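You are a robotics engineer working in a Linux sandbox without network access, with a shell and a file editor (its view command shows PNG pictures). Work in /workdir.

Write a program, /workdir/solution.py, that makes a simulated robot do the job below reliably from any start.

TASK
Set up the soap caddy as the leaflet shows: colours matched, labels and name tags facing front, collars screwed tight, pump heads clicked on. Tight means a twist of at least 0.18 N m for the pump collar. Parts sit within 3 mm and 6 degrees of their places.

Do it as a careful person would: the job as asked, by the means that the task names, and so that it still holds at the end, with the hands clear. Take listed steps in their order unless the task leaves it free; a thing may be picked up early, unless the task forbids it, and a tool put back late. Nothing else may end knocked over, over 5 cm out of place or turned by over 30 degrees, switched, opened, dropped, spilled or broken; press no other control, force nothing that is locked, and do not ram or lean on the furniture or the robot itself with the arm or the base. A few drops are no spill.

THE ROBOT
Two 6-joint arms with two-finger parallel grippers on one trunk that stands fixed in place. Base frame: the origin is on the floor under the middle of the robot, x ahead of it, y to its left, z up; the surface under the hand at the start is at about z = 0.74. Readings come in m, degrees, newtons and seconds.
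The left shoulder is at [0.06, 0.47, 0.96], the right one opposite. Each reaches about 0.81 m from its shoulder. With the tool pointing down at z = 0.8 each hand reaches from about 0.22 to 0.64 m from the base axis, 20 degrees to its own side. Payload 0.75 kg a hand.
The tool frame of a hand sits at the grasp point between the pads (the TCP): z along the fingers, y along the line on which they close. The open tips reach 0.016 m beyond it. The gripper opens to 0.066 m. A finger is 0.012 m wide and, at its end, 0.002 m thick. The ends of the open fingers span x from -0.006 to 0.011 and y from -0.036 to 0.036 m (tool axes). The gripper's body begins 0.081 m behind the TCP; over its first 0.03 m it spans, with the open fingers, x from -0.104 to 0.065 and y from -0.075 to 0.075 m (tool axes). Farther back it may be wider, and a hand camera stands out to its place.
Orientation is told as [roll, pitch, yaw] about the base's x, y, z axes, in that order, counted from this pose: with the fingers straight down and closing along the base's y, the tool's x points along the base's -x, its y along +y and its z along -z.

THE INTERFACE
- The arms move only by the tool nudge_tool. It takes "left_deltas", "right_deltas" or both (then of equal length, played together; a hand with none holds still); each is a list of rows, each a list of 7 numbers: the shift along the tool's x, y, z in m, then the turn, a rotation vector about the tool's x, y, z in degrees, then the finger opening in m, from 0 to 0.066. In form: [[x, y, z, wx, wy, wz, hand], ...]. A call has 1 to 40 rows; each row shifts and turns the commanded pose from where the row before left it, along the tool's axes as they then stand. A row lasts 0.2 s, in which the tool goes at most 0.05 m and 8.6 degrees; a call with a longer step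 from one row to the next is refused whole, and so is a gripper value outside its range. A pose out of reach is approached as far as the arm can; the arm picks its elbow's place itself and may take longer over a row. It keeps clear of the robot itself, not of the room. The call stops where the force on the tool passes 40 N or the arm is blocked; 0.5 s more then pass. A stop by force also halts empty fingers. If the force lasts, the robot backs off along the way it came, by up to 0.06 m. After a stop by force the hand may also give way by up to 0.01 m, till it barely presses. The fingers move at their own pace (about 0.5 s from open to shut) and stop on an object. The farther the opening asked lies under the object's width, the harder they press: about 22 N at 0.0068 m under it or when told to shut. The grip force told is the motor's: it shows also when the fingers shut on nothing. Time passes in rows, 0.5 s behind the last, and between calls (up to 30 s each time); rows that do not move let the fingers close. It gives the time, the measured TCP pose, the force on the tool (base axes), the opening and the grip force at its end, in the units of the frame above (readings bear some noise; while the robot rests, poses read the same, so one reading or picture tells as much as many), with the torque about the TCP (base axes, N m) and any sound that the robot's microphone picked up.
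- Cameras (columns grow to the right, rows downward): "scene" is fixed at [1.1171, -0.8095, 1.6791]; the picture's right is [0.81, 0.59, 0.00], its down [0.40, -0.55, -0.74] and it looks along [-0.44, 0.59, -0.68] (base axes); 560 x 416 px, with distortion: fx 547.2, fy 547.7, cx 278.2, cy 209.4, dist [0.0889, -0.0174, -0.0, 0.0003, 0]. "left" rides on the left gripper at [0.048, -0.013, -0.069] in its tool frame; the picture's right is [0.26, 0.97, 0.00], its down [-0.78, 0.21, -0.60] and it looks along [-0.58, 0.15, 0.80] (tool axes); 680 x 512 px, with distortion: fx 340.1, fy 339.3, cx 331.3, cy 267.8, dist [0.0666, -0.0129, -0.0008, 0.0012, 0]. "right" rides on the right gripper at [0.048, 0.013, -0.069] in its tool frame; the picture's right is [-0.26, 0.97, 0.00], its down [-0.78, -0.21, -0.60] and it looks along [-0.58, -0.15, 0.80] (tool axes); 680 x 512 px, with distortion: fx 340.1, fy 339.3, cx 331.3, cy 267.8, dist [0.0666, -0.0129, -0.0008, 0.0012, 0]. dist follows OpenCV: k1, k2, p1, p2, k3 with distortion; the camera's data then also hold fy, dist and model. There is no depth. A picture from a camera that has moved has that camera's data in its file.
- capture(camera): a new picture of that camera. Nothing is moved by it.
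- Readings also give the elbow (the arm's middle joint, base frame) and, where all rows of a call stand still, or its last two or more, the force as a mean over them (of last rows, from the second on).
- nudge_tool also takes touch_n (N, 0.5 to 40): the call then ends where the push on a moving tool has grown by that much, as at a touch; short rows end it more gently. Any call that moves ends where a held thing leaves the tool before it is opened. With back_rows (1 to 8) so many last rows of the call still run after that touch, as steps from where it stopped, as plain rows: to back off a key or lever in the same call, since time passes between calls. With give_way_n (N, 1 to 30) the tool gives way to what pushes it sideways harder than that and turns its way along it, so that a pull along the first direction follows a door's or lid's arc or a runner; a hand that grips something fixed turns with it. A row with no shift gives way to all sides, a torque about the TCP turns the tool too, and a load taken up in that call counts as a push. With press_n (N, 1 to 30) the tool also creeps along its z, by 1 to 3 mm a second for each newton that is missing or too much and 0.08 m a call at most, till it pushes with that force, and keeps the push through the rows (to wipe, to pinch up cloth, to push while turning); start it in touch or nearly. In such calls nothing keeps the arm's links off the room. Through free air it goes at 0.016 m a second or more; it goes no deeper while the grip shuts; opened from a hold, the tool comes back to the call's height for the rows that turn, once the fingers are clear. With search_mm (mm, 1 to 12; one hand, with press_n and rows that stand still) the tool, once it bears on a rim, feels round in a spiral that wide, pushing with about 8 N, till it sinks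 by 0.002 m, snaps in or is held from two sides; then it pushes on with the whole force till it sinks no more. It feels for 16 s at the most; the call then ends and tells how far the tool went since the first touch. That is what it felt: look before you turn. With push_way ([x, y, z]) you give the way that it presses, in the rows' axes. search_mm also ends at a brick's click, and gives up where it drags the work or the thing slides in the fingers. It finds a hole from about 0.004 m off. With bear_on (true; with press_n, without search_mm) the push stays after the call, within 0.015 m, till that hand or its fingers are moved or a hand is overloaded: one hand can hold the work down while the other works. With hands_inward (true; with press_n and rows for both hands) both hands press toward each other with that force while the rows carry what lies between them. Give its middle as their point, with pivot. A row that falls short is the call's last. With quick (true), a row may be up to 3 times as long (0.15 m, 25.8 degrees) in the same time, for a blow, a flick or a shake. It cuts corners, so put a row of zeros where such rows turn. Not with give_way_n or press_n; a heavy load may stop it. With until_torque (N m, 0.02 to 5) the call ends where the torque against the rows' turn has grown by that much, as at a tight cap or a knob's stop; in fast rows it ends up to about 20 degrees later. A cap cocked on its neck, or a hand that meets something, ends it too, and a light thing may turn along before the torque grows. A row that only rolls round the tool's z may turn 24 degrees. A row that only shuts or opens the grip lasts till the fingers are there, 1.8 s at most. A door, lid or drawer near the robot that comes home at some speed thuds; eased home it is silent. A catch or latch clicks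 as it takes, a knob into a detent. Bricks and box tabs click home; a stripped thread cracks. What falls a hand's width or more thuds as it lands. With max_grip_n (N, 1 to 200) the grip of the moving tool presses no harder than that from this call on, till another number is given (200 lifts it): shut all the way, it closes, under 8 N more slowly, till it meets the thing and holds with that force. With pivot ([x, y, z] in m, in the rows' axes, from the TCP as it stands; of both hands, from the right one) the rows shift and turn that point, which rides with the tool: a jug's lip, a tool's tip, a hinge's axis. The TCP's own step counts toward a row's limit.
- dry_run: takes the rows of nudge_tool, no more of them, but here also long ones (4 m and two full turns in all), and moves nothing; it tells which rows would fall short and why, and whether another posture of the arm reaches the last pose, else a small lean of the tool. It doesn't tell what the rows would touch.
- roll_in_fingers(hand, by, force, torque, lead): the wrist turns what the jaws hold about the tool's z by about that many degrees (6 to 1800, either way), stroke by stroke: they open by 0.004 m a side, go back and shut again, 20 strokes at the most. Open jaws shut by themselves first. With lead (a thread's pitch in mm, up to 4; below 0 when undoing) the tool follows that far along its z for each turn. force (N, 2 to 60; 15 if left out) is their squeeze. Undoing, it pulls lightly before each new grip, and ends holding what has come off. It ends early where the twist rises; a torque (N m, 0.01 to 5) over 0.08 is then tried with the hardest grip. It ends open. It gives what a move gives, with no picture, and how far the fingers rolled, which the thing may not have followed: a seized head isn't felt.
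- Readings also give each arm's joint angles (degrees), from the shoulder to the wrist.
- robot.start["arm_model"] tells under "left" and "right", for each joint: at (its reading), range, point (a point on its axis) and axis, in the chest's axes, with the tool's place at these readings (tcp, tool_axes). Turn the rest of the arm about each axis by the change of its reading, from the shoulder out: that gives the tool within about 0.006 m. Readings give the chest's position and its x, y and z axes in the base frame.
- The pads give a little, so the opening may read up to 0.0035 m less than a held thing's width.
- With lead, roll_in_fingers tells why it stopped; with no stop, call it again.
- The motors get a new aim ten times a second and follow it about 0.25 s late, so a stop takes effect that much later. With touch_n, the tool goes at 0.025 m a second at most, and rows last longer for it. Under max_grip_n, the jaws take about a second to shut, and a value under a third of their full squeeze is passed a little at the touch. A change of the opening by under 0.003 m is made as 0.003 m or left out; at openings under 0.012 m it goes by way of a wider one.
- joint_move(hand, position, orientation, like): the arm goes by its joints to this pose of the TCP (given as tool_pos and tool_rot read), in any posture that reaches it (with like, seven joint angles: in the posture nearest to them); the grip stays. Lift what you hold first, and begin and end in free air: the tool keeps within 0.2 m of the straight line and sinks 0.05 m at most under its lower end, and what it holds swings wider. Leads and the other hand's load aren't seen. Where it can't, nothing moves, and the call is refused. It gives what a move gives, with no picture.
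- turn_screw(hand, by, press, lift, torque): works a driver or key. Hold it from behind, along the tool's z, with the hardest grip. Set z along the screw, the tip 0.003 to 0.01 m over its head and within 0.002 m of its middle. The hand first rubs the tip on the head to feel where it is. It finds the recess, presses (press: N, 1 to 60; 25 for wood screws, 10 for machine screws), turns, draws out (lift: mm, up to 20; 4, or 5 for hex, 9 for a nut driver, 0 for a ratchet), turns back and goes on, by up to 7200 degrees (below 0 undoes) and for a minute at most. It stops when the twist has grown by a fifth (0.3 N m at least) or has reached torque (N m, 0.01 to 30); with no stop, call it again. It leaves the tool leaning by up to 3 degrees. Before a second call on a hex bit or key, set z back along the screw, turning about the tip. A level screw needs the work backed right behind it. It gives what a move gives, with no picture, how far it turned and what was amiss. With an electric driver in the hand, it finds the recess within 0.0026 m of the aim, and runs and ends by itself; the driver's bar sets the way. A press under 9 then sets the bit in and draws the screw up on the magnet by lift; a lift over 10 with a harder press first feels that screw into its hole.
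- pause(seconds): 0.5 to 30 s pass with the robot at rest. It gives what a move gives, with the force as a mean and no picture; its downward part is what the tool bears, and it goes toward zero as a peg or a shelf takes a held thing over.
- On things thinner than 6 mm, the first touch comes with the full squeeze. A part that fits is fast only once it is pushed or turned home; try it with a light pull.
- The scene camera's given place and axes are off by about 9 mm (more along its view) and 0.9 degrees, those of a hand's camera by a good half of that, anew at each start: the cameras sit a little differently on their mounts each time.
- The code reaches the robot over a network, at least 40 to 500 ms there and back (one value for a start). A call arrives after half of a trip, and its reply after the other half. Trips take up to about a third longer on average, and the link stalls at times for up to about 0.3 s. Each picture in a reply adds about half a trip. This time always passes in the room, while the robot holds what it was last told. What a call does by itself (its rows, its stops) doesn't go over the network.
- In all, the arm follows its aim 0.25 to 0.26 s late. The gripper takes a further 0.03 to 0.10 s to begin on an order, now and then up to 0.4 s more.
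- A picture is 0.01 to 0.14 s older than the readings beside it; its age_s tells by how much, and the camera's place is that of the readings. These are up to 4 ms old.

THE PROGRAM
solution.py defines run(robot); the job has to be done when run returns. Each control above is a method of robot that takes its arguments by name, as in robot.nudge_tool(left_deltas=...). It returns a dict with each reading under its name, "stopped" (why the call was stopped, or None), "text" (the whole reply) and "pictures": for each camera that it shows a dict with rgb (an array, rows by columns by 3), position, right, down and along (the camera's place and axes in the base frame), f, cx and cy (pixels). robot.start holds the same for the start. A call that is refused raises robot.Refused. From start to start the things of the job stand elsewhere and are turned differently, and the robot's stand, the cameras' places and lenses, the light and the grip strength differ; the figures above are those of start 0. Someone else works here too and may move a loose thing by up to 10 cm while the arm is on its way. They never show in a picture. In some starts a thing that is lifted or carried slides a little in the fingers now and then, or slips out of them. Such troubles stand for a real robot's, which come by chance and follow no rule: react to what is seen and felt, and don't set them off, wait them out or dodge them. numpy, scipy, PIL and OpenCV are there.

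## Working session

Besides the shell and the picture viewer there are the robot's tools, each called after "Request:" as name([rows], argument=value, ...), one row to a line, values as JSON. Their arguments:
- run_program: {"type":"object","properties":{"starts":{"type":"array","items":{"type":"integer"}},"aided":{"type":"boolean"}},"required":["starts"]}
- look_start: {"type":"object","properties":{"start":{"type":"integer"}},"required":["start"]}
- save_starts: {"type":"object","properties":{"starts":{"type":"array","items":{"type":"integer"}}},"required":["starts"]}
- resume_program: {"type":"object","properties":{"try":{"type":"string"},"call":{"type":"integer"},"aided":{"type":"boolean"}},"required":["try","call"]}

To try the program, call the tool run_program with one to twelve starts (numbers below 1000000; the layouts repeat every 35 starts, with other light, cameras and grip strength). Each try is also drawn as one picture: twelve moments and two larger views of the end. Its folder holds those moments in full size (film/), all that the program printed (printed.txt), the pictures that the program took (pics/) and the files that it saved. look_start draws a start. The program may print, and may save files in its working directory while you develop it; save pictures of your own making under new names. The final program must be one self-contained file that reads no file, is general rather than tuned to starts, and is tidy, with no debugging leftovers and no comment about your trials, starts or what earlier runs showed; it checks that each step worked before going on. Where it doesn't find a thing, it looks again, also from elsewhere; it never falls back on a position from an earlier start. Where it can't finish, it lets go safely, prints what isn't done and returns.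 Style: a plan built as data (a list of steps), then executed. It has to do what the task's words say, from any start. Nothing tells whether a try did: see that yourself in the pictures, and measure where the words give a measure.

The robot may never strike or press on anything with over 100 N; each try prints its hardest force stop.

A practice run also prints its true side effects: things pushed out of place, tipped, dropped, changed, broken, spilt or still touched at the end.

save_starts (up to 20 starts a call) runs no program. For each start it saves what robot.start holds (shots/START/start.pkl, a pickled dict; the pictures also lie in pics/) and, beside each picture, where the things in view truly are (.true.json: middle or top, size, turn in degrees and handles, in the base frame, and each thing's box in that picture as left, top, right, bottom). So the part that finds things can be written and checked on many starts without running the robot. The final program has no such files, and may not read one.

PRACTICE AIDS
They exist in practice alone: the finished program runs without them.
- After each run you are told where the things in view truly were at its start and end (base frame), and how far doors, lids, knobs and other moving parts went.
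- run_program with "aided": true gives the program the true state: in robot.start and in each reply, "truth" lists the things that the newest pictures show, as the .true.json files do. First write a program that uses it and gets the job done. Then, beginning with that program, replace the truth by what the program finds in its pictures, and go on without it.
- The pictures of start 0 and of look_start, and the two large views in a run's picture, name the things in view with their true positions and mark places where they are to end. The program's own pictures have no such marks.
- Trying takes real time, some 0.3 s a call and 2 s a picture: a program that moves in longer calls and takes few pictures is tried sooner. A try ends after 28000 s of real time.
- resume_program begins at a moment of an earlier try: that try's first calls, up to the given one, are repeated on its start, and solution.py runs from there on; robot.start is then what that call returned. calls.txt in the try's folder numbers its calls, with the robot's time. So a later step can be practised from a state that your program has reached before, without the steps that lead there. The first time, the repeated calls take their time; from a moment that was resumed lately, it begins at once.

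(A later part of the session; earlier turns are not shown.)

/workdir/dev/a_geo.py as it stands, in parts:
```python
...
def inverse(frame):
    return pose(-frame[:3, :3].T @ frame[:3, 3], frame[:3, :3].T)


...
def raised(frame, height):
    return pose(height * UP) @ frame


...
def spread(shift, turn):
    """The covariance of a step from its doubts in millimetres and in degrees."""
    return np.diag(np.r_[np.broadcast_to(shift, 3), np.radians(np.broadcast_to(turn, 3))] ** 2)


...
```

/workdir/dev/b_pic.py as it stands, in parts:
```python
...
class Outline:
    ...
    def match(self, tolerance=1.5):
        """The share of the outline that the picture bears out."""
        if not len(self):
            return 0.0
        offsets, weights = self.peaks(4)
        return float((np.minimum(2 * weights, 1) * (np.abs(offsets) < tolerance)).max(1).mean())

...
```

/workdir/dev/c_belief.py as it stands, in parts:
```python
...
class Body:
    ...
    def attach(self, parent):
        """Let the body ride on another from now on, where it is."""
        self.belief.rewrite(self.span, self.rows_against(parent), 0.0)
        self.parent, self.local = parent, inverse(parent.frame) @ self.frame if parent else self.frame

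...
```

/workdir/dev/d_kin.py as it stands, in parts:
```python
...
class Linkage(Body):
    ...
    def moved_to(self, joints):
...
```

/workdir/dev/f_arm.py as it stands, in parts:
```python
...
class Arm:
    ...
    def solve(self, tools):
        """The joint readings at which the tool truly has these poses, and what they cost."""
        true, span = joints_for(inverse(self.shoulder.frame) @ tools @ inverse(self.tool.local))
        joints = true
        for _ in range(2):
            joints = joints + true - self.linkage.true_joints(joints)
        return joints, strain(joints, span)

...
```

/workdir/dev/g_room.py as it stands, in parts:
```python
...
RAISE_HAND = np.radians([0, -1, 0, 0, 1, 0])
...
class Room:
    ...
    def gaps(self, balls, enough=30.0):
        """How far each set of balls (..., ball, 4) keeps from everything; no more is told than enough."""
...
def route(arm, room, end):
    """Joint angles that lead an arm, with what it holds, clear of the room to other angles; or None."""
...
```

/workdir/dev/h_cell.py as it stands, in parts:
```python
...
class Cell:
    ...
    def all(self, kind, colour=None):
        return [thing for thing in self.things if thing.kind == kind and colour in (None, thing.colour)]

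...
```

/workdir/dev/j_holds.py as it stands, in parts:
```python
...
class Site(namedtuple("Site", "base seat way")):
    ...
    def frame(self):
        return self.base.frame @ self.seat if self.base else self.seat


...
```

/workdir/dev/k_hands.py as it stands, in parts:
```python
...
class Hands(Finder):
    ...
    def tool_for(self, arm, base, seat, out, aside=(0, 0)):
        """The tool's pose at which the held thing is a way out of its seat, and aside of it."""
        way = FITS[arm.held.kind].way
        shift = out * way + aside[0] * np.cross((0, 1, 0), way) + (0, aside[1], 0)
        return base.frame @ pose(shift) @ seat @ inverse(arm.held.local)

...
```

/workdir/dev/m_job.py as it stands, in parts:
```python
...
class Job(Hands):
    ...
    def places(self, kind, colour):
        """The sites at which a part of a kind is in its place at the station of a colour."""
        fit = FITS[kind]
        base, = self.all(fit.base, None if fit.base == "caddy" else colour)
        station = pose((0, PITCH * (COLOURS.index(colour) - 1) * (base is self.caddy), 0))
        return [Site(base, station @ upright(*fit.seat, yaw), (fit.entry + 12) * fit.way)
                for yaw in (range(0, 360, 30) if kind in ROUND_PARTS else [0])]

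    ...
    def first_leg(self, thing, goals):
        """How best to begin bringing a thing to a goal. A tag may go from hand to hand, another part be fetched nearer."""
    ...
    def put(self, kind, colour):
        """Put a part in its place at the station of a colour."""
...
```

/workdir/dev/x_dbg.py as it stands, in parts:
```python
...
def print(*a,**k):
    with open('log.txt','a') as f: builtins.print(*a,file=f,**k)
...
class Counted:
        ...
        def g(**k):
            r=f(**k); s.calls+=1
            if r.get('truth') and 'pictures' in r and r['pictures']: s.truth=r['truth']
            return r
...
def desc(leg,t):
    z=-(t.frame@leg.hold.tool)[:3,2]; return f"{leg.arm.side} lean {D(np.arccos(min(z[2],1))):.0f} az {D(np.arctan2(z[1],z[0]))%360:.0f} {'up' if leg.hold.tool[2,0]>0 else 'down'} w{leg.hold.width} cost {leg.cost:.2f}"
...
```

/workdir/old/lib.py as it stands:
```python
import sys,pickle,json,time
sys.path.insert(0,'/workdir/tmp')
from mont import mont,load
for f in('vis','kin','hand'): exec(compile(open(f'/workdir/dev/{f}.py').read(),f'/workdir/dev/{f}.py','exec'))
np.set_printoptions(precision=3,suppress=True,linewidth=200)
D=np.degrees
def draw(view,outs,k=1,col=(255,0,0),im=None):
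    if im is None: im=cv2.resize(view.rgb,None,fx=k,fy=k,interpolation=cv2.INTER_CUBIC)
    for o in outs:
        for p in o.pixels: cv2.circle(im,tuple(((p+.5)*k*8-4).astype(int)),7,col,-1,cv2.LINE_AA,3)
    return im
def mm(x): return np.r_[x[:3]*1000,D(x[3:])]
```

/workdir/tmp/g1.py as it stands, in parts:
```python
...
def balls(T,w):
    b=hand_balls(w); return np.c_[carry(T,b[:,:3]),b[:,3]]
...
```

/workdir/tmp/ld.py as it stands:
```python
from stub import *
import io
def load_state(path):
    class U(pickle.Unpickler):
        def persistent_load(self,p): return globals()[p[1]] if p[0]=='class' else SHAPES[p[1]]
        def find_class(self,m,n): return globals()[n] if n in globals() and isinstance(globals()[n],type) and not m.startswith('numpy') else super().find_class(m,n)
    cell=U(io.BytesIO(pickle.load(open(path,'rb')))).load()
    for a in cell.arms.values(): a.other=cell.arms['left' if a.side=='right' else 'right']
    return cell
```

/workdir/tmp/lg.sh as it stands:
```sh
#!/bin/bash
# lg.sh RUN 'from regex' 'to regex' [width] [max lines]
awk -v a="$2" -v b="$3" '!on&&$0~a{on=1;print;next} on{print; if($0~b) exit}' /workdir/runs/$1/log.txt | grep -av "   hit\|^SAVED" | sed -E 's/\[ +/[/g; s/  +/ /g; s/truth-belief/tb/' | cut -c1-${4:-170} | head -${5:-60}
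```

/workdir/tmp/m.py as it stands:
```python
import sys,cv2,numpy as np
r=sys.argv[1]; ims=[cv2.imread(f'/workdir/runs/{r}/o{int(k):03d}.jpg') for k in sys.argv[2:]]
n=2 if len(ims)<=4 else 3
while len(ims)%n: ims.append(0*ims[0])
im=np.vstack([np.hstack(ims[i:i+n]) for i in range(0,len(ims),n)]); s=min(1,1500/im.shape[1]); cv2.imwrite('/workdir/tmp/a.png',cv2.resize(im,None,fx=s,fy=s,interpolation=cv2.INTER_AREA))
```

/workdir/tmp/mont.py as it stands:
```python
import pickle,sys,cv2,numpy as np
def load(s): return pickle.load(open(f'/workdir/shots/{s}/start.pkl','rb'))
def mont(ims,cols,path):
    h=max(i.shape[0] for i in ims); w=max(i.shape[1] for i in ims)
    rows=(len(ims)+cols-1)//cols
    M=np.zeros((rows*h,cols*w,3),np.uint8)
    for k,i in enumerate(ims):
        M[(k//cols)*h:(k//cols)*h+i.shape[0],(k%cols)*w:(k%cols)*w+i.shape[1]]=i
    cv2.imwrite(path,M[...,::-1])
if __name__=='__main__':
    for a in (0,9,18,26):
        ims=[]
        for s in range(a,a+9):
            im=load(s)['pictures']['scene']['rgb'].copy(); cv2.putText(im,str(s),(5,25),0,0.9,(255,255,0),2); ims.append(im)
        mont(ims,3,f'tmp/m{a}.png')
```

View /workdir/tmp/a.png

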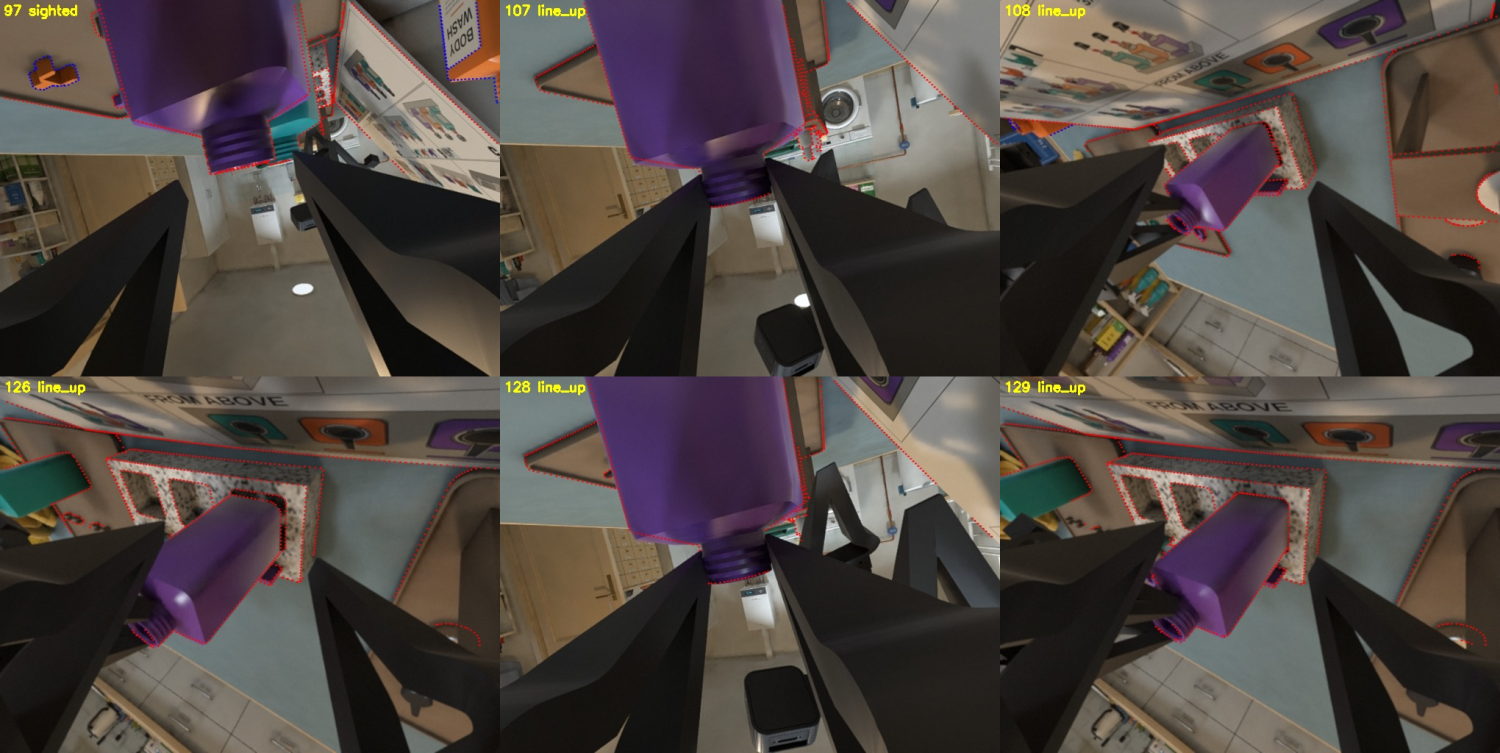

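```bash
cd /workdir; for r in runs/050_*; do echo $r; grep -aE "^==|  lean |  home |TROUBLE" $r/log.txt | sed -E 's/\[ +/[/g; s/  +/ /g; s/ t=.*//' | awk '/^==/{k=($3=="bottle"); if(k) printf "\n  %s %s L%s az%s %s:", $2,$4,$6,$8,$9; next} k&&/lean|home/{printf " %s",$0}' | cut -c1-330; echo; done
```

```text
runs/050_start100

  orange right L12 az250 up:
  purple right L42 az289 up:  lean [-1.7 0.39 16.67 -1.72 -1.22 -0.09]  home [-1.47 0.36 -0.42 -0.86 0.42 0.18]
  purple left L12 az105 up:  lean [-0.57 0.28 15.39 1.38 -1.5 0.22]  home [0.93 0.04 0.46 -0.27 -0.23 0.18]
  orange right L48 az255 up:
  orange right L48 az255 up:
  orange right L49 az255 up:
  orange right L49 az255 up:

runs/050_start103

  orange right L6 az265 up:
  purple right L30 az274 up:  lean [-0.43 -1.6 18.18 1.66 -1.88 0.41]  home [0.47 -1.29 -1.38 -0.87 -0.36 -0.33]
  purple left L36 az121 down:  lean [0.63 -4.63 15.93 1.44 1.39 0.04]  home [-0.06 1.65 1.44 1.55 -0.44 -3.61]
  orange right L36 az241 up:  lean [-1.84 -3.01 14.7 1.57 2.21 -0.53]  home [-1.4 0.27 -0.62 -0.12 0.77 1.05]
  teal right L24 az233 down:  lean [-1.79 -1.64 16.01 1.26 -1.59 0.12]  home [-1.37 -1.41 1.26 0.06 0.41 0.88]

runs/050_start38

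  purple right L36 az243 down:  lean [-1.88 -3.75 15.26 1.18 2.01 -0.2 ]  home [0.94 0.1 0.99 0.95 -1.39 3.29]
  orange right L24 az250 up:  lean [-1.23 -3.52 16.69 1.27 -1.52 -0.18]  home [-0.66 -1.48 -0.84 -0.78 0.07 -0.42]
  teal right L6 az264 up:  lean [-0.26 -2.67 17.04 1.77 -1.5 -0.29]  home [-0.6 0.61 0.38 0.69 0.34 -0.17]

runs/050_start40

  purple right L24 az244 down:  lean [-2. -5.11 13.42 1.1 -1.18 0.15]  home [0.49 0. 0.71 0.86 -0.36 2.53]
  orange right L6 az248 up:  lean [-0.77 -4.03 15.82 1.68 -1.47 0. ]  home [-0.95 0.64 1.14 1.22 0.82 -1.02]
  teal right L0 az276 down:  lean [-2.1 -0.04 17.98 1.5 -1.7 -0.06]  home [7.44 -0.48 -0.8 -0.86 -4.45 0.11]

runs/050_start43

  orange right L6 az264 up:
  purple right L42 az228 down:  lean [1.84 0.95 24.06 2.32 1.46 -0.5 ]  lean [1.2 -0.2 16.46 -1.48 -1.4 -0.03]  home [-1.61 -1.21 0.57 -0.11 0.51 0.38]
  orange right L30 az256 up:  lean [1.47 -0.36 24.36 2.19 -2.21 -0.01]  lean [0.62 -0.92 16.91 1.35 1.56 0.16]  home [-0.26 -0.45 -1.4 -0.82 0.02 -0.32]
  teal right L18 az263 up:  lean [-0.47 -4.23 15.93 1.48 -1.36 -0.06]  home [0.04 -4.24 0.96 -1.01 0.39 0.12]

runs/050_start45

  purple right L36 az243 down:
  purple right L36 az259 up:  lean [-1.16 -0.95 19.1 1.61 -1.8 0.19]  home [-1.25 -0.8 -0.8 -1.41 0.59 -0.58]
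  orange right L24 az249 up:  lean [-0.88 -3.3 16.04 1.51 -1.63 -0.12]  home [-0.48 -0.66 0.11 -0.08 0.35 -0.61]
  teal right L12 az278 up:  lean [-1.13 -1.04 18.55 1.77 -1.43 -0.03]  home [0.51 0.21 0.1 -0.53 -0.08 -0.24]

runs/050_start54

  orange right L6 az265 up:
  purple right L42 az244 down:  lean [0.58 1.52 19.61 1.9 1.36 0.49]  home [-1.18 -0.93 0.37 -0.01 0.09 -0.07]
  orange right L30 az240 down:  lean [-1.05 -2.7 15.83 1.18 -1.4 0.23]  home [-0.04 -0.34 1.03 0.07 -0.02 2.87]
  teal right L18 az233 down:  lean [-1.8 -1.66 14.39 1.43 -1.4 0.33]  home [-0.81 -1.27 1.11 -0.46 0.33 0.73]

runs/050_start57

  orange right L12 az250 up:

runs/050_start58

  purple right L30 az258 up:  lean [-1.75 -2.96 16.37 1.32 -1.54 0.02]  home [0. -0.19 -1.21 -0.43 -0.06 -0.39]
  orange right L12 az249 up:  lean [-1.51 -4.98 15.22 1.05 -1.26 -0. ]  home [-0.5 -0.67 0.7 0.52 -0.01 -0.19]
  teal right L0 az335 down:  lean [0.14 -3.44 16.42 1.39 -1.71 -0.29]  home [0.61 -0.28 0.4 0.77 -0.01 0. ]

runs/050_start63

  orange right L12 az250 up:
  purple right L60 az258 down:
  purple right L60 az259 down:
  purple right L60 az260 down:  lean [0.61 -1.62 22.91 1.95 -1.52 -0.17]  lean [1.13 1.41 23.8 2.14 1.48 0.09]  lean [0.75 2.11 23.69 2.12 1.31 0.33]  lean [4.39 0.25 27.67 1.7 0.68 -0.06]
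  purple right L60 az257 down:  lean [3.93 -1.41 29.18 1.8 1.01 -0.05]  lean [3.51 -1.55 27.54 1.86 0.84 0.37]  lean [4.17 0.82 30.28 2.32 0.82 0.3 ]  lean [2.37 2.69 26.22 2.3 1.17 -0.33]

runs/050_start66

  orange right L6 az264 up:
  teal right L0 az348 down:
  teal right L1 az30 down:
  purple right L42 az244 up:  lean [0.12 -2.15 16.13 1.4 1.34 0.07]  home [-1.9 0.52 -0.6 0.66 0.93 0.52]
  orange right L30 az242 up:  lean [-0.42 -1.23 17.14 1.54 1.77 0.09]  home [-0.34 0.07 -0.43 -0.66 0.4 -0.06]
  teal right L18 az245 up:  lean [-0.18 -2.27 16.98 1.65 -1.45 -0.17]  home [0.02 -3.04 -0.4 -1.67 0.48 0.29]

runs/050_start87

  purple right L24 az228 down:  lean [-2.58 -2.26 15.74 1.61 -1.35 0.07]  home [-0.93 -0.62 1.18 0.18 0.63 1.81]
  orange right L12 az249 up:  lean [-1.13 -3.06 16.8 1.84 -1.41 -0.4 ]  home [0.33 -0.12 0.76 0.12 -0.15 -0.64]
  teal right L0 az265 down:  lean [-1.43 -1.66 17.84 1.63 -1.7 0.48]  home [8.6 -5.06 -3.34 -1.81 -4.41 -0.34]
```

```bash
cd /workdir; tmp/lg.sh 050_start66 '^STEP 1 ' '^STEP 2' 200 50; echo ......; tmp/lg.sh 050_start66 '^STEP 12 ' '^FAILED' 200 70; tail -5 runs/050_start66/printed.txt | cut -c1-400
```

```text
STEP 1 clear the way to the teal tag call 20 t 100.7 cpu 90
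== orange bottle right lean 6 az 264 up w23.4 cost 0.03 [-170. -280. 0.] passes 0
 look 19 sighted tool [0.7 -0.24 0.18 0.05 0.21 0.29] r 0.2s
 look 20 sighted tool [-0.22 -0.5 0.03 0.03 0.02 -0.07] r 0.2s
 look 21 grasp tool [-0.07 -0.02 0.15 0.06 -0.01 -0.05] r 0.2s
 look 22 held [0.82, 0.8, 0.76] [-0.06 2.44 -0.92 -1.28 -0.02 0.15]
 look 23 held [0.82, 0.77, 0.74] [-0.04 2.44 -0.73 -1.28 -0.06 0.09]
 look 24 sighted tool [0.11 0.06 -0.04 -0.06 0.08 -0.01] r 0.1s
STEP 2 clear the way to the orange tag call 40 t 139.3 cpu 92
......
STEP 12 put a pump into the teal bottle call 397 t 913.5 cpu 188
== pump left lean 48 az 239 down w13.2 cost 1.77 [-51.09 -97.35 15.42] passes 0
 look 144 sighted tool [0.03 -0.46 -0.43 -0.22 -0.06 0.04] l 0.2s
 look 145 sighted tool [0.13 0.06 0.19 0. -0.02 0.02] l 0.2s
 look 146 grasp tool [-0.1 -0.3 -0.4 0.01 -0. 0.06] l 0.2s
 look 147 held [0.67, 0.61, 0.64] [0.81 -0.86 -1.64 -0.1 0.93 -0.61]
 look 148 held [0.58, 0.64, 0.61] [5.86 -5. -17.94 1.27 7.72 -1.89]
 look 149 line_up tool [-0.01 -0.17 0.33 -0.1 0.01 0.02] l pump:0.71 0.1s
 own [-0.89 0.57 117.45 0.28 0.39 0.15] [6.05 -5.07 -18.08 1.26 7.92 -1.97] tb [7.02 -6.47 -5.36]
 look 150 line_up tool [0.64 -0.3 0.13 0.03 -0.05 -0.19] r pump:0.49 caddy:0.81 pump:0.22 0.3s
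 obs [-1.2 0.68 117.5 0.21 0.37 -0.02] [6.05 -5.08 -18.08 1.26 7.92 -1.97] tb [7.01 -6.46 -5.36]
 look 151 held [0.68, 0.72, 0.7] [8.57 1.39 -18.4 -0.49 6.96 1.48]
 home [25.84 -26.34 92.86 -6.68 -9.92 -0.29] t=960.8 F=[-5.7 6. 39.6] M=[-0.25 -0.16 -0.05] w=11.7/26.2
 look 152 held [0.76, 0.74, 0.67] [8.9 1.32 -18.89 -0.66 7.15 1.36]
 look 153 line_up tool [-0. -0. -0. 0. -0. 0.] l pump:0.84 0.0s
 own [10.31 -13.13 227.78 -8.88 -7.04 0.57] [8.64 1.36 -18.71 -0.83 6.9 1.29] tb [1.89 -2.68 -2.25]
 look 154 line_up tool [0.14 0.02 -0.03 0.02 -0.03 -0.05] r caddy:0.81 pump:0.52 0.3s
 obs [9.28 -13.37 227.5 -7.78 -5.72 0.37] [9.51 0.37 -18.92 -0.53 8.67 0.84] tb [2.02 -0.96 -2.33]
 look 155 held [0.33, 0.41, 0.77] [-39.82 -4.01 28.26 3.12 -22.26 0.87]
 home [42. -61.9 23.99 -28.97 -14.29 -1.74] t=986.0 F=[0.9 -0.2 3.2] M=[0.1 0.11 0.07] w=11.3/26.2
 look 156 held [0.75, 0.74, 0.57] [-35.75 -6.12 25.65 3.76 -20.13 0.02]
 look 157 line_up tool [-0.01 0.62 0.54 0.06 0.03 0.06] l pump:0.67 caddy:0.89 0.1s
 own [-25.73 37.65 101.88 0.01 0.55 0.35] [-35.29 -6.48 25.51 3.96 -19.86 -0.08] tb [6.13 -4.53 0.08]
 look 158 line_up tool [-0.01 -0.01 0.15 0.01 -0.04 0.07] r caddy:0.82 pump:0.37 0.3s
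 obs [-25.54 37.73 101.85 -0.02 0.55 0.14] [-35.29 -6.48 25.51 3.95 -19.86 -0.08] tb [6.13 -4.53 0.09]
 look 159 held [0.34, 0.64, 0.62] [-13.62 0.02 7.16 2.54 -8.21 3.39]
 home [-8.86 39.99 21.05 10.71 1.89 -1.13] t=1009.0 F=[-1.6 2.4 18.9] M=[0.35 0.33 0.01] w=11.3/26.0
 look 160 held [0.78, 0.74, 0.69] [-13.86 0.06 6.86 2.63 -8.44 3.62]
 look 161 line_up tool [0.19 -0. 1.28 -0.13 -0.12 0.01] l pump:0.75 0.1s
 own [-9.47 8.64 111.14 0.59 0.33 -0.47] [-13.99 0.25 6.75 2.62 -8.54 3.81] tb [1.99 -1.97 -4.16]
 look 162 line_up tool [-0.1 -0.14 0.09 -0.02 0.02 0. ] r caddy:0.80 teal bottle:0.42 pump:0.65 0.5s
 obs [-9.49 8.12 107.66 1.72 1.55 -0.15] [-12.16 -0.12 9.41 2.66 -6.92 3.26] tb [0.36 -0.09 -0.6 ]
 look 163 held [0.28, 0.33, 0.46] [22.3 3.34 -38.14 3.07 17.58 5.33]
 home [-12.68 16.48 81.27 13.16 7.84 -1.39] t=1027.4 F=[7.1 -9.8 29.3] M=[-0.31 0.04 0.09] w=11.7/26.1
TROUBLE put a pump into the teal bottle : the pump does not go into its place 449
== pump left lean 49 az 126 down w13.2 cost 1.17 [-50.83 -97.29 15.5 ] passes 0
 look 164 held [0.29, 0.52, 0.49] [17.49 4.88 -33.16 -2.09 14.09 2.9 ]
 look 165 line_up tool [-0.07 -0.12 0.23 -0.07 0.04 0.01] l pump:0.75 0.1s
 own [4.77 -0.74 120.64 -0.37 -0.35 0.27] [17.49 5.14 -33.21 -2.14 14.05 3.05] tb [-1.95 1.26 -0.64]
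 look 166 line_up tool [0.25 0.1 0.14 0.05 -0.02 -0.09] r caddy:0.80 pump:0.44 0.3s
 obs [4.72 -0.7 120.67 -0.4 -0.34 0.09] [17.49 5.14 -33.21 -2.14 14.05 3.05] tb [-1.96 1.27 -0.65]
 ! 1050.0 ['stopped in row 23 (left hand): the held thing left the tool; the commanded pose is now the measured one']
TROUBLE put a pump into the teal bottle : the pump slipped out of the fingers 460
 review pump
 look 167 locate tool [0.54 0.23 -0.06 0.05 -0.11 -0.13] r pump:0.32 pump:0.12 caddy:0.88 pump:0.32 0.8s
 look 168 locate tool [-0.13 -0.24 0.04 -0.06 0.08 -0.08] r caddy:0.78 pump:0.40 0.2s
 look 169 locate tool [0.28 -0.06 -0.57 0.04 -0.15 -0.05] l caddy:0.85 pump:0.45 0.2s
 look 170 survey tool [-0.18 -0.08 0.09 0.02 0.11 -0.03] r tray:0.88 leaflet:0.84 caddy:0.82 0.2s
 look 171 survey tool [0.49 0.06 -0.57 0.02 -0.06 -0.12] r tray:0.93 tray:0.98 leaflet:1.00 caddy:0.83 teal bottle:0.50 orange tag:0.43 0.3s
 look 172 survey tool [0.39 0.06 0.47 0.05 -0.11 -0.08] r tray:0.97 tray:0.96 leaflet:0.92 caddy:0.77 teal bottle:0.48 0.2s
                                        ~~~~~~~~~^^^^^^^^^^^^^^^^^^^^^
  File "solution.py", line 1392, in seek
    hits.append(scan(shot, thing, centre, offsets, SCANNED_YAWS[thing.kind]))
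                                                   ~~~~~~~~~~~~^^^^^^^^^^^^
KeyError: 'pump'
```

```bash
cd /workdir; grep -al "left the tool\|slipped" runs/*/log.txt runs/*/printed.txt 2>/dev/null; ls runs/050_start66; sed -n 1,5p runs/050_start66/calls.txt | cut -c1-300; grep -an "left the\|slip\|slid" runs/050_start66/calls.txt | cut -c1-300 | head
```

```text
runs/050_start66/log.txt
runs/035_start7/printed.txt
runs/036_start7/printed.txt
calls.txt
film
film.png
log.txt
looks.pkl
o001.jpg
o002.jpg
o003.jpg
o004.jpg
o005.jpg
o006.jpg
o007.jpg
o008.jpg
o009.jpg
o010.jpg
o011.jpg
o012.jpg
o013.jpg
o014.jpg
o015.jpg
o016.jpg
o017.jpg
o018.jpg
o019.jpg
o020.jpg
o021.jpg
o022.jpg
o023.jpg
o024.jpg
o025.jpg
o026.jpg
o027.jpg
o028.jpg
o029.jpg
o030.jpg
o031.jpg
o032.jpg
o033.jpg
o034.jpg
o035.jpg
o036.jpg
o037.jpg
o038.jpg
o039.jpg
o040.jpg
o041.jpg
o042.jpg
o043.jpg
o044.jpg
o045.jpg
o046.jpg
o047.jpg
o048.jpg
o049.jpg
o050.jpg
o051.jpg
o052.jpg
o053.jpg
o054.jpg
o055.jpg
o056.jpg
o057.jpg
o058.jpg
o059.jpg
o060.jpg
o061.jpg
o062.jpg
o063.jpg
o064.jpg
o065.jpg
o066.jpg
o067.jpg
o068.jpg
o069.jpg
o070.jpg
o071.jpg
o072.jpg
o073.jpg
o074.jpg
o075.jpg
o076.jpg
o077.jpg
o078.jpg
o079.jpg
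o080.jpg
o081.jpg
o082.jpg
o083.jpg
o084.jpg
o085.jpg
o086.jpg
o087.jpg
o088.jpg
o089.jpg
o090.jpg
o091.jpg
o092.jpg
o093.jpg
o094.jpg
o095.jpg
o096.jpg
o097.jpg
o098.jpg
o099.jpg
o100.jpg
o101.jpg
o102.jpg
o103.jpg
o104.jpg
o105.jpg
o106.jpg
o107.jpg
o108.jpg
o109.jpg
o110.jpg
o111.jpg
o112.jpg
o113.jpg
o114.jpg
o115.jpg
o116.jpg
o117.jpg
o118.jpg
o119.jpg
o120.jpg
o121.jpg
o122.jpg
o123.jpg
o124.jpg
o125.jpg
o126.jpg
o127.jpg
o128.jpg
o129.jpg
o130.jpg
o131.jpg
o132.jpg
o133.jpg
o134.jpg
o135.jpg
o136.jpg
o137.jpg
o138.jpg
o139.jpg
o140.jpg
o141.jpg
o142.jpg
o143.jpg
o144.jpg
o145.jpg
o146.jpg
o147.jpg
o148.jpg
o149.jpg
o150.jpg
o151.jpg
o152.jpg
o153.jpg
o154.jpg
o155.jpg
o156.jpg
o157.jpg
o158.jpg
o159.jpg
o160.jpg
o161.jpg
o162.jpg
o163.jpg
o164.jpg
o165.jpg
o166.jpg
o167.jpg
o168.jpg
o169.jpg
o170.jpg
o171.jpg
o172.jpg
pics
printed.txt
s1.pkl
s10.pkl
s11.pkl
s12.pkl
s2.pkl
s3.pkl
s4.pkl
s5.pkl
s6.pkl
s7.pkl
s8.pkl
s9.pkl
solution.py
1 2.1 s joint_move
2 3.0 s joint_move
3 6.8 s nudge_tool
4 7.0 s capture
5 11.0 s nudge_tool
```

```bash
cd /workdir; python3 tmp/m.py 050_start66 147 148 149 150 151 154; tmp/lg.sh 050_start66 '^STEP 2 ' '^STEP 4' 200 50; cat runs/050_start66/printed.txt | cut -c1-250 | head -20
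```

```text
STEP 2 clear the way to the orange tag call 40 t 139.3 cpu 92
STEP 3 clear the way to the purple tag call 40 t 139.3 cpu 92
== teal bottle right lean 0 az 348 down w23.4 cost 0.01 [-170. -370. 0.] passes 0
 look 25 sighted tool [-0.12 -0.06 0.54 0.03 -0.09 -0.17] r pump:0.12 caddy:0.85 0.5s
 look 26 sighted tool [-0.1 0.08 -0.27 0.04 -0.06 -0.02] r caddy:0.83 0.3s
 look 27 grasp tool [-0.18 0.3 -0.01 0.01 -0.03 0.04] r caddy:0.83 0.2s
 ! 158.3 ['stopped in row 4 (right hand): the held thing left the tool; the commanded pose is now the measured one']
TROUBLE clear the way to the purple tag : the teal bottle slipped out of the fingers 49
 review teal bottle
 look 28 locate tool [0.28 -0.71 -0.26 -0.12 -0.02 0.01] r pump:0.11 caddy:0.84 teal bottle:0.33 0.5s
 look 29 locate tool [-0.05 0.09 -0.33 -0.25 0.06 0.08] r teal bottle:0.37 0.2s
 look 30 locate tool [0.12 0.04 0.61 0.02 0.07 0.16] l caddy:0.87 0.2s
== teal bottle right lean 1 az 30 down w23.4 cost 0.01 [-170. -370. 0.] passes 0
 look 31 sighted tool [0.01 0.41 0.18 0.2 0.08 -0.08] r caddy:0.85 teal bottle:0.30 0.5s
TROUBLE clear the way to the purple tag : the teal bottle is not where it was 60
 review teal bottle
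 look 32 locate tool [-0.19 0.14 0.06 -0.03 0.07 -0.04] r teal bottle:0.42 0.5s
 look 33 locate tool [-0.31 -0.1 0.02 0.15 -0.04 -0.09] r caddy:0.64 teal bottle:0.38 0.5s
 look 34 locate tool [0.22 0.28 -0.39 -0.04 0.1 -0.05] l caddy:0.97 teal bottle:0.45 0.3s
 look 35 survey tool [-0.54 -0.24 0.29 0.09 0.09 -0.06] r tray:1.00 caddy:0.90 0.2s
 look 36 survey tool [-0.49 -0.27 0.37 0.12 0. -0.21] r tray:0.99 leaflet:0.64 purple tag:0.17 orange clip:0.14 0.3s
 look 37 survey tool [-0.09 -0.05 -0.1 0.08 -0.14 0. ] r tray:0.98 tray:1.00 leaflet:1.00 caddy:0.84 0.2s
 print teal bottle [0. 0. 0.02 0. ]
STEP 4 draw the caddy within reach for the tags call 74 t 202.1 cpu 99
Traceback (most recent call last):
  File "solution.py", line 2347, in run
    trouble=cell.attempt(step)
  File "solution.py", line 2179, in attempt
    self.review()
    ~~~~~~~~~~~^^
  File "solution.py", line 1349, in review
    self.locate(thing)
    ~~~~~~~~~~~^^^^^^^
  File "solution.py", line 1342, in locate
    self.find_lost(middle[:2])
    ~~~~~~~~~~~~~~^^^^^^^^^^^^
  File "solution.py", line 1357, in find_lost
    self.survey(spot)
    ~~~~~~~~~~~^^^^^^
  File "solution.py", line 1375, in survey
```

View /workdir/tmp/a.png

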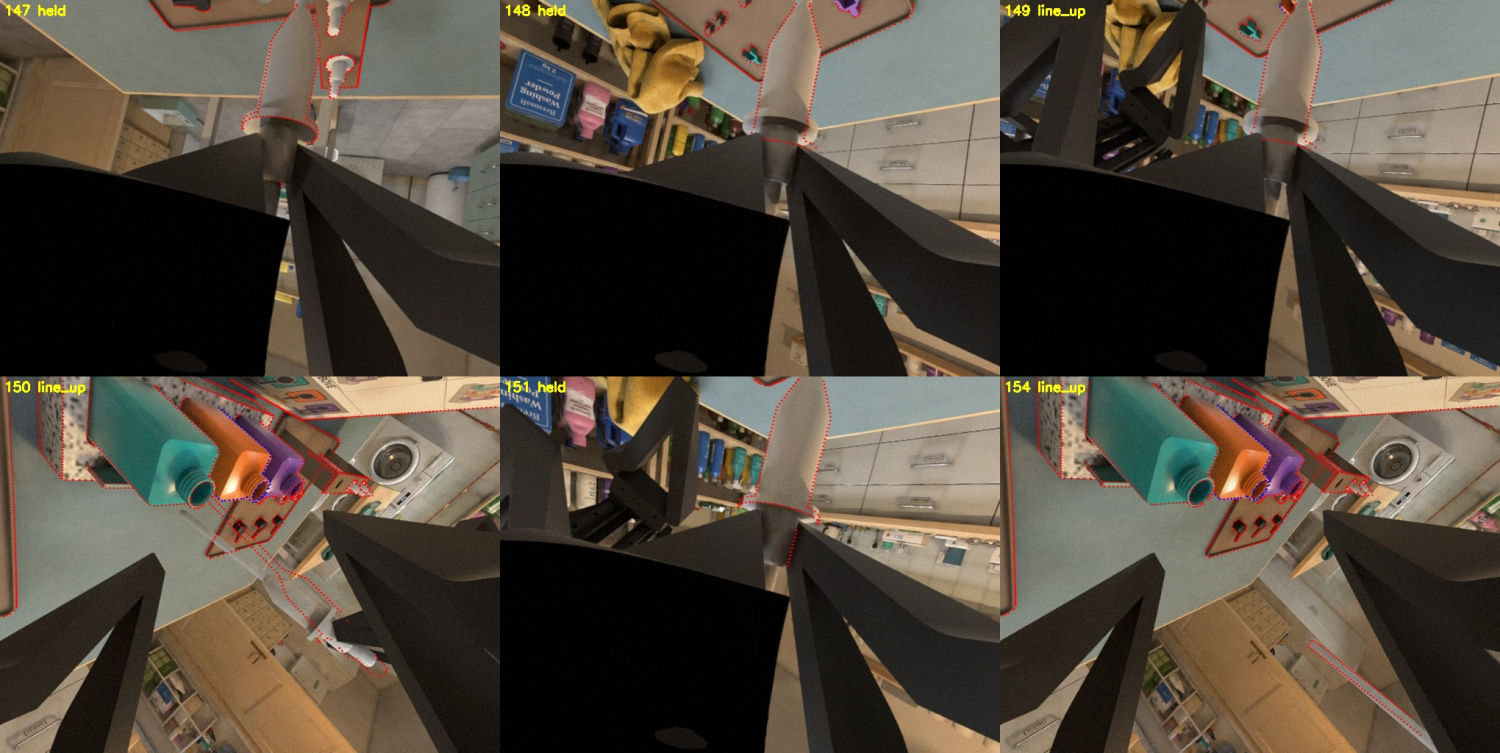

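```bash
cd /workdir; cat > tmp/held.py <<'E'
import re,glob,sys,numpy as np
n=0
for f in sorted(glob.glob(f'/workdir/runs/{sys.argv[1]}*/log.txt')):
    what='';last=None
    for l in open(f,errors='ignore'):
        if l.startswith('=='): what=' '.join(l.split()[1:9]); last=None
        if 'passed' in l: last=None
        m=re.match(r'\s+look (\d+) held \[(.*?)\] \[(.*?)\]',l)
        if m:
            n+=1; fits=np.array([float(x) for x in m[2].split(',')]); v=np.array(m[3].split(),float)
            if fits.argmax()>0 and fits.max()>fits[0]: print(f.split('/')[-2][4:],m[1],what[:48],fits,'d=',(v-(0 if last is None else last)).round(1))
            last=v
print(n)
E
python3 tmp/held.py 050 | sed -E 's/\[ +/[/g; s/  +/ /g' | grep -v "start66 1[5-6]" | cut -c1-150
```

```text
start100 64 orange tag right lean 0 az 168 down [0.69 0.7 0.61] d= [-0.5 0.2 0.7 -0.3 1.4 -0.5]
start100 93 teal tag right lean 30 az 180 down [0.54 0.56 0.59] d= [-7.2 -4.3 15. -5.8 -3.1 -11.5]
start100 104 teal tag right lean 74 az 243 down [0.66 0.82 0.7 ] d= [-0.3 -0.9 4.2 -0.3 -2.6 -0.8]
start100 105 teal tag right lean 74 az 243 down [0.48 0.56 0.44] d= [-0.5 -0.2 2.4 -0.2 -0.2 1.1]
start103 42 purple tag right lean 30 az 271 down [0.65 0.75 0.7 ] d= [-1.4 0. -0.4 -0.3 3.8 -0.3]
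start103 99 teal tag left lean 75 az 120 down [0.57 0.75 0.71] d= [-2.4 -0.1 -0.8 0.2 2.4 -0.5]
start103 108 teal tag left lean 75 az 120 down [0.8 0.81 0.78] d= [-0.8 0.2 -2.9 0.1 -5.2 -0.5]
start103 126 purple bottle left lean 36 az 121 down [0.65 0.7 0.66] d= [2.9 0.3 -2.2 0.3 1.7 0.7]
start103 149 pump left lean 42 az 76 down w13.2 [0.71 0.72 0.68] d= [3.2 -0.6 -4.9 0.5 1.8 0.1]
start103 150 pump left lean 42 az 76 down w13.2 [0.7 0.72 0.63] d= [-0.9 -0.8 0. 0.1 -0.8 -0.3]
start103 153 pump left lean 42 az 76 down w13.2 [0.91 0.94 0.87] d= [-3.6 -0. 5.7 0.3 -2. 0.2]
start103 238 purple clip right lean 36 az 181 down [0.75 0.76 0.74] d= [-1.9 -0.3 -0.7 -0.2 4.7 -1.7]
start103 242 purple clip right lean 36 az 181 down [0.5 0.73 0.73] d= [0.2 0. -0.7 -0.7 5.4 0.4]
start103 251 purple clip left lean 36 az 148 down [0.62 0.63 0.6 ] d= [0.2 0.6 -0.9 0.1 2.5 1.3]
start103 256 orange clip right lean 42 az 212 down [0.71 0.78 0.75] d= [-1.6 -0.7 -0. 0.6 1. 0.7]
start103 260 orange clip right lean 42 az 212 down [0.53 0.72 0.72] d= [-2.3 -0.7 3.3 4.1 2.3 -1.2]
start103 264 orange clip right lean 42 az 212 down [0.5 0.52 0.49] d= [0.3 0.1 -0.6 2.2 0.7 -0.1]
start103 273 teal clip right lean 36 az 180 down [0.74 0.78 0.72] d= [-3.2 -0.3 0.5 0.2 4.4 -0.6]
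start103 277 teal clip right lean 36 az 180 down [0.56 0.74 0.71] d= [0.8 0.2 -1.5 -0.4 5.3 0.4]
start103 292 straighten orange clip [5.08 -0.9 -0.1 -0. [0.59 0.67 0.69] d= [-5.6 0.4 1.2 -0.4 6. -2. ]
start38 37 purple tag left lean 30 az 92 down [0.79 0.8 0.79] d= [-1.9 0.3 2.3 -0. -1.4 0.3]
start38 41 purple tag left lean 30 az 92 down [0.89 0.92 0.86] d= [0.2 0.1 0. -0.3 0.3 0.4]
start38 59 teal tag right lean 18 az 269 up [0.91 0.92 0.88] d= [-0.8 0.3 0.3 -0.5 -1.1 -0.2]
start38 68 purple bottle right lean 36 az 243 down [0.7 0.78 0.74] d= [-1.4 -0.4 1. -0.6 -0.9 -1.3]
start38 83 teal bottle right lean 6 az 264 up [0.5 0.62 0.58] d= [-5.4 1.6 2.4 -0.8 -2.2 0.5]
start38 173 purple clip right lean 36 az 180 down [0.56 0.79 0.76] d= [-1. 0.1 1. -0.6 6.2 -0. ]
start38 174 purple clip right lean 36 az 180 down [0.73 0.75 0.76] d= [0.6 -0.1 -1.8 0.2 0.1 0.4]
start38 177 purple clip right lean 36 az 180 down [0.73 0.78 0.83] d= [0.1 0.1 1.8 0.3 -5.7 -1.2]
start38 181 purple clip right lean 36 az 180 down [0.82 0.91 0.86] d= [0.4 0.2 -0.1 -0.8 -1.1 -0.2]
start38 199 orange clip right lean 36 az 180 down [0.57 0.83 0.8 ] d= [-1.1 0. 1.2 0.4 6.6 0. ]
start38 203 orange clip right lean 36 az 180 down [0.59 0.67 0.67] d= [0.2 0.1 -0. -0.4 1. -0.1]
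start38 208 teal clip right lean 18 az 180 down [0.74 0.79 0.74] d= [-0.1 -0.2 -1.1 0.8 5.2 -0.4]
start38 212 teal clip right lean 18 az 180 down [0.59 0.7 0.86] d= [-0.6 0.3 1.4 -5.6 -1.5 0.9]
start38 213 teal clip right lean 18 az 180 down [0.72 0.68 0.74] d= [0.7 -0.3 -1.2 5.5 0.1 -0.5]
start38 215 teal clip right lean 18 az 180 down [0.69 0.71 0.88] d= [-0.4 0.3 0.9 -4.8 -0.2 0.7]
start40 24 purple tag right lean 30 az 270 down [0.84 0.85 0.8 ] d= [-2.4 0.1 4.2 -0.8 -1.2 -0.5]
start40 60 purple bottle right lean 24 az 244 down [0.8 0.81 0.78] d= [-1.6 -0.7 0.8 -0.6 -0.8 -2.3]
start40 66 orange bottle right lean 6 az 248 up [0.76 0.77 0.75] d= [-0.3 0.2 0.1 -0.3 -0.1 0.2]
start40 69 orange bottle right lean 6 az 248 up [0.72 0.77 0.73] d= [0.6 -2. 0.2 1. 0.3 0.9]
start40 78 teal bottle right lean 0 az 276 down [0.66 0.72 0.68] d= [-8.6 -1.2 1.1 0.6 -4.8 -1.2]
start40 131 collar left lean 18 az 300 up w31.0 [0.82 0.84 0.84] d= [-0.9 0.3 -0.7 -0.6 -3.8 -0.4]
start40 161 purple clip right lean 36 az 180 down [0.68 0.73 0.74] d= [-3.4 -0.3 0.7 1.1 3.8 -2.1]
start40 165 purple clip right lean 36 az 180 down [0.54 0.72 0.69] d= [1.7 0. -3.4 -0.1 6.6 0.6]
start40 170 orange clip right lean 18 az 180 down [0.81 0.82 0.8 ] d= [0.8 0.1 -0.2 -0.3 5. 1.3]
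start40 174 orange clip right lean 18 az 180 down [0.67 0.77 0.74] d= [0.7 0.1 0.2 0. 5. -0.6]
start43 56 purple tag right lean 58 az 254 down [0.74 0.78 0.75] d= [1.7 1. 1.4 -1.1 3.7 -1.5]
start43 59 purple tag right lean 58 az 254 down [0.79 0.79 0.82] d= [0.1 -0.5 -0.5 1. -0.1 0.3]
start43 77 orange tag right lean 54 az 267 down [0.72 0.87 0.83] d= [-0.6 -0.1 0.5 0. -0.6 -0.4]
start43 93 purple bottle right lean 42 az 228 down [0.8 0.81 0.77] d= [-0.1 1.9 -1.2 1.7 0.6 3.1]
start43 106 orange bottle right lean 30 az 256 up [0.72 0.74 0.72] d= [-2.4 -1.2 -0.9 0.1 -1.5 0.4]
start43 109 orange bottle right lean 30 az 256 up [0.7 0.71 0.66] d= [-0.9 0.2 -0.2 -1.4 -0.5 2.3]
start43 117 teal bottle right lean 18 az 263 up [0.7 0.71 0.67] d= [-3.3 -0.2 0.6 -1. -1.4 2.7]
start43 127 pump left lean 48 az 76 down w13.2 [0.67 0.7 0.65] d= [0. -0.7 -0.4 0.1 -0.4 -0.2]
start43 211 purple clip right lean 48 az 180 down [0.75 0.74 0.78] d= [-3.6 -0.1 0.7 1.1 5.8 1.8]
start43 212 purple clip right lean 48 az 180 down [0.69 0.71 0.68] d= [0.9 0.2 -1.5 -0.3 0.5 0.2]
start43 221 purple clip right lean 42 az 182 down [0.49 0.68 0.6 ] d= [0.3 -0.1 -0.2 -0.2 3.9 -0.4]
start43 225 purple clip right lean 42 az 182 down [0.61 0.81 0.81] d= [0.2 -0.2 0.2 0.5 1.8 0.4]
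start45 73 orange bottle right lean 24 az 249 up [0.69 0.73 0.68] d= [-3.8 -2. 1.2 0.9 -1.3 0.9]
start45 83 teal bottle right lean 12 az 278 up [0.55 0.59 0.59] d= [-6.1 1.3 2.1 -0.8 -2.4 0.2]
start45 118 collar left lean 18 az 330 up w31.0 [0.77 0.83 0.77] d= [-1. 0.6 -0.4 -1.4 -3.3 -1.8]
start45 135 collar left lean 6 az 345 up w31.0 [0.83 0.84 0.79] d= [0.4 -0. -0.2 -1.2 -3.6 -2.2]
start45 173 purple clip right lean 30 az 180 down [0.92 0.94 0.86] d= [-0.3 -0.1 0.8 0.1 -0.1 0.1]
start45 177 purple clip right lean 30 az 180 down [0.6 0.78 0.76] d= [-0.1 0.1 -0.5 -0.1 6.6 0.5]
start45 186 purple clip left lean 30 az 181 down [0.64 0.74 0.7 ] d= [0.1 -0. -0.8 0.7 8.4 -0.1]
start45 195 orange clip right lean 42 az 180 down [0.7 0.66 0.81] d= [0.2 0.2 -1.7 0.1 8.6 0.5]
start45 196 orange clip right lean 42 az 180 down [0.69 0.82 0.78] d= [-0.4 -0.1 1.8 0.4 -7.7 0.1]
start45 199 orange clip right lean 42 az 180 down [0.61 0.79 0.78] d= [-0.4 0.1 -0.2 -0.3 6.7 0.1]
start45 219 head left lean 18 az 150 down w23.6 [0.81 0.82 0.77] d= [0.1 0.2 -0.5 -0.2 -0.7 -0.2]
start45 227 head left lean 6 az 126 down w23.6 [0.76 0.82 0.81] d= [-1.2 0.6 -0.1 -1.5 2.8 6.1]
start45 236 head left lean 0 az 143 down w23.6 [0.84 0.85 0.81] d= [0.6 -0.2 -1.6 0.8 -2. 0.9]
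start54 22 orange bottle right lean 6 az 265 up [0.68 0.71 0.66] d= [1.3 2.8 -1.5 -1.5 0. -0. ]
start54 43 purple tag right lean 30 az 270 down [0.75 0.77 0.71] d= [-0.7 0. 0.6 0.3 3.2 -0.4]
start54 118 orange bottle right lean 30 az 240 down [0.79 0.8 0.77] d= [0.2 0.4 -0.3 -1.2 -0. -1.8]
start54 230 purple clip left lean 36 az 180 down [0.7 0.81 0.8 ] d= [0.2 -0.1 -1.5 0.3 8.5 -0.2]
start58 74 purple bottle right lean 30 az 258 up [0.63 0.65 0.61] d= [0.5 0.9 0.4 -0.5 0.3 -0.1]
start58 98 pump left lean 48 az 224 down w13.2 [0.77 0.8 0.75] d= [-0.1 -0.2 -0.4 0.1 -0.4 -0.1]
start58 119 pump left lean 24 az 60 up w13.2 [0.93 0.94 0.9 ] d= [0.2 -0.4 -0.1 0.2 0.1 0. ]
start58 163 collar left lean 18 az 285 up w31.0 [0.79 0.87 0.83] d= [1.2 0.1 -0.7 -0.2 8. -0.3]
start58 164 collar left lean 18 az 285 up w31.0 [0.81 0.82 0.74] d= [-0.5 -0.2 -0.6 0.5 -5.4 0.2]
start63 91 teal tag right lean 30 az 180 down [0.85 0.9 0.86] d= [-1.2 -0.1 1. -0.4 -0.2 -0.4]
start63 94 teal tag right lean 30 az 180 down [0.76 0.78 0.79] d= [-1. -0.3 0. 0.6 -2. -0. ]
start66 56 purple tag right lean 30 az 270 down [0.45 0.65 0.58] d= [-3.2 -0.2 3. 0. 0.6 -0.7]
start66 115 teal tag right lean 24 az 180 up [0.9 0.93 0.88] d= [-0.8 0. 0.6 -0.4 -0.8 -0.3]
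start66 124 purple bottle right lean 42 az 244 up [0.76 0.78 0.74] d= [-0.5 0.9 -1.3 0.9 -0.6 -1.6]
start66 138 teal bottle right lean 18 az 245 up [0.67 0.72 0.68] d= [-2.5 2.3 -0.2 -0.3 -1.5 -2.6]
start66 142 teal bottle right lean 18 az 245 up [0.62 0.68 0.65] d= [-1.6 1.1 -1.8 -0.4 -1. -0.8]
start66 148 pump left lean 48 az 239 down w13.2 [0.58 0.64 0.61] d= [5.1 -4.1 -16.3 1.4 6.8 -1.3]
start87 96 teal bottle right lean 0 az 265 down [0.56 0.58 0.55] d= [-10.2 -0.6 3.9 0.1 -4.7 0.7]
start87 179 purple clip right lean 36 az 180 down [0.57 0.59 0.62] d= [-1.1 -0.5 2.2 1.7 3.5 0.4]
start87 180 purple clip right lean 36 az 180 down [0.67 0.62 0.71] d= [0.5 0.1 -1.5 0. 3.6 0.4]
start87 192 orange clip right lean 18 az 180 down [0.65 0.76 0.84] d= [-0.7 0.1 1.1 -3.9 0.2 0.5]
start87 193 orange clip right lean 18 az 180 down [0.68 0.71 0.68] d= [0.8 0.1 -3. 2.5 4.5 0. ]
start87 196 orange clip right lean 18 az 180 down [0.75 0.84 0.83] d= [-0.3 -0.2 2.5 0.4 -5.1 -0.4]
start87 200 orange clip right lean 18 az 180 down [0.86 0.9 0.86] d= [0.3 0.1 0.3 -0.6 -1.4 -0.1]
start87 205 teal clip right lean 6 az 180 down [0.7 0.72 0.69] d= [-1.4 -0.5 1.2 1.2 1.8 0.2]
start87 209 teal clip right lean 6 az 180 down [0.61 0.76 0.74] d= [0.6 0.3 -0.4 -0.8 0.4 0.2]
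start87 215 head left lean 42 az 150 down w23.6 [0.79 0.8 0.83] d= [-3.7 -0.7 0.2 2.3 0.2 -2.2]
start87 239 head left lean 18 az 135 down w23.6 [0.73 0.85 0.76] d= [-3.8 0.3 -2.4 0. -2.7 4.9]
633
```

```bash
cd /workdir; cat tmp/lib.py; cat > tmp/r1.py <<'E'
from ld import *
import time
def where(arm,room,q):
    b=arm.balls(q[None])[0]; g=room.gaps(b[:,None],40.); k=g.argmin(); return f"gap {g[k]:.1f} ball {k}/{len(b)} {b[k].round(0)}"
cell=load_state('/workdir/runs/050_start100/s10.pkl')
t=cell.all('bottle','orange')[0]; goals=cell.places('bottle','orange'); leg=cell.first_leg(t,goals); print(desc(leg,t)); arm=leg.arm
t.attach(None); T=t.frame@leg.hold.tool
q=arm.solve(raised(T,40))[0]; arm.joints=q; arm.linkage.moved_to(q); arm.width=22.4; arm.held=t; arm.hold=leg.hold; t.put(arm.tool,inverse(leg.hold.tool),spread(0,0))
room=cell.room(arm); print(np.degrees(q),where(arm,room,q),arm.berth)
end=arm.solve(raised(cell.tool_for(arm,goals[0].base,goals[0].seat,34),20))[0]; print(np.degrees(end),where(arm,room,end))
for a in (5,10,18,28): print(a,where(arm,room,q+a*RAISE_HAND),'|',where(arm,room,end+a*RAISE_HAND))
t0=time.time(); print(route(arm,room,end) is None,time.time()-t0); print(np.degrees(arm.other.joints))
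E
cd tmp; python3 r1.py
```

```text
import sys,pickle,json,time,glob
sys.path.insert(0,'/workdir/tmp')
from mont import mont,load
for f in sorted(glob.glob('/workdir/dev/[a-w]_*.py')): exec(compile(open(f).read(),f,'exec'))
np.set_printoptions(precision=3,suppress=True,linewidth=200)
D=np.degrees
def draw(view,outs,k=1,col=(255,0,0),im=None):
    if im is None: im=cv2.resize(view.rgb,None,fx=k,fy=k,interpolation=cv2.INTER_CUBIC)
    for o in outs:
        for p in o.pixels: cv2.circle(im,tuple(((p+.5)*k*8-4).astype(int)),7,col,-1,cv2.LINE_AA,3)
    return im
def mm(x): return np.r_[x[:3],D(x[3:])]
r48u:1.4
[ 37.913   8.149 128.161  83.311  28.828  69.37 ] gap 38.1 ball 232/271 [-157. -254.  103.    2.] 13.735947395551749
[ 49.99   50.569  49.532  27.736  40.963 139.482] gap 16.2 ball 225/271 [-52. -11. 150.   2.]
5 gap 17.5 ball 236/271 [-158. -233.   87.    2.] | gap 17.0 ball 267/271 [-65. -29. 232.   2.]
10 gap -0.6 ball 236/271 [-174. -215.  135.    2.] | gap 3.3 ball 243/271 [-58. -24. 251.   2.]
18 gap -6.2 ball 220/271 [-232. -209.  231.    2.] | gap 30.9 ball 237/271 [-87. -40. 251.   2.]
28 gap 14.0 ball 143/271 [-247. -220.  284.    2.] | gap 40.0 ball 0/271 [-389. -550.  370.   58.]
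True 0.34731006622314453
[ -28.524   25.111   85.052  -14.887   63.076 -127.423]
```

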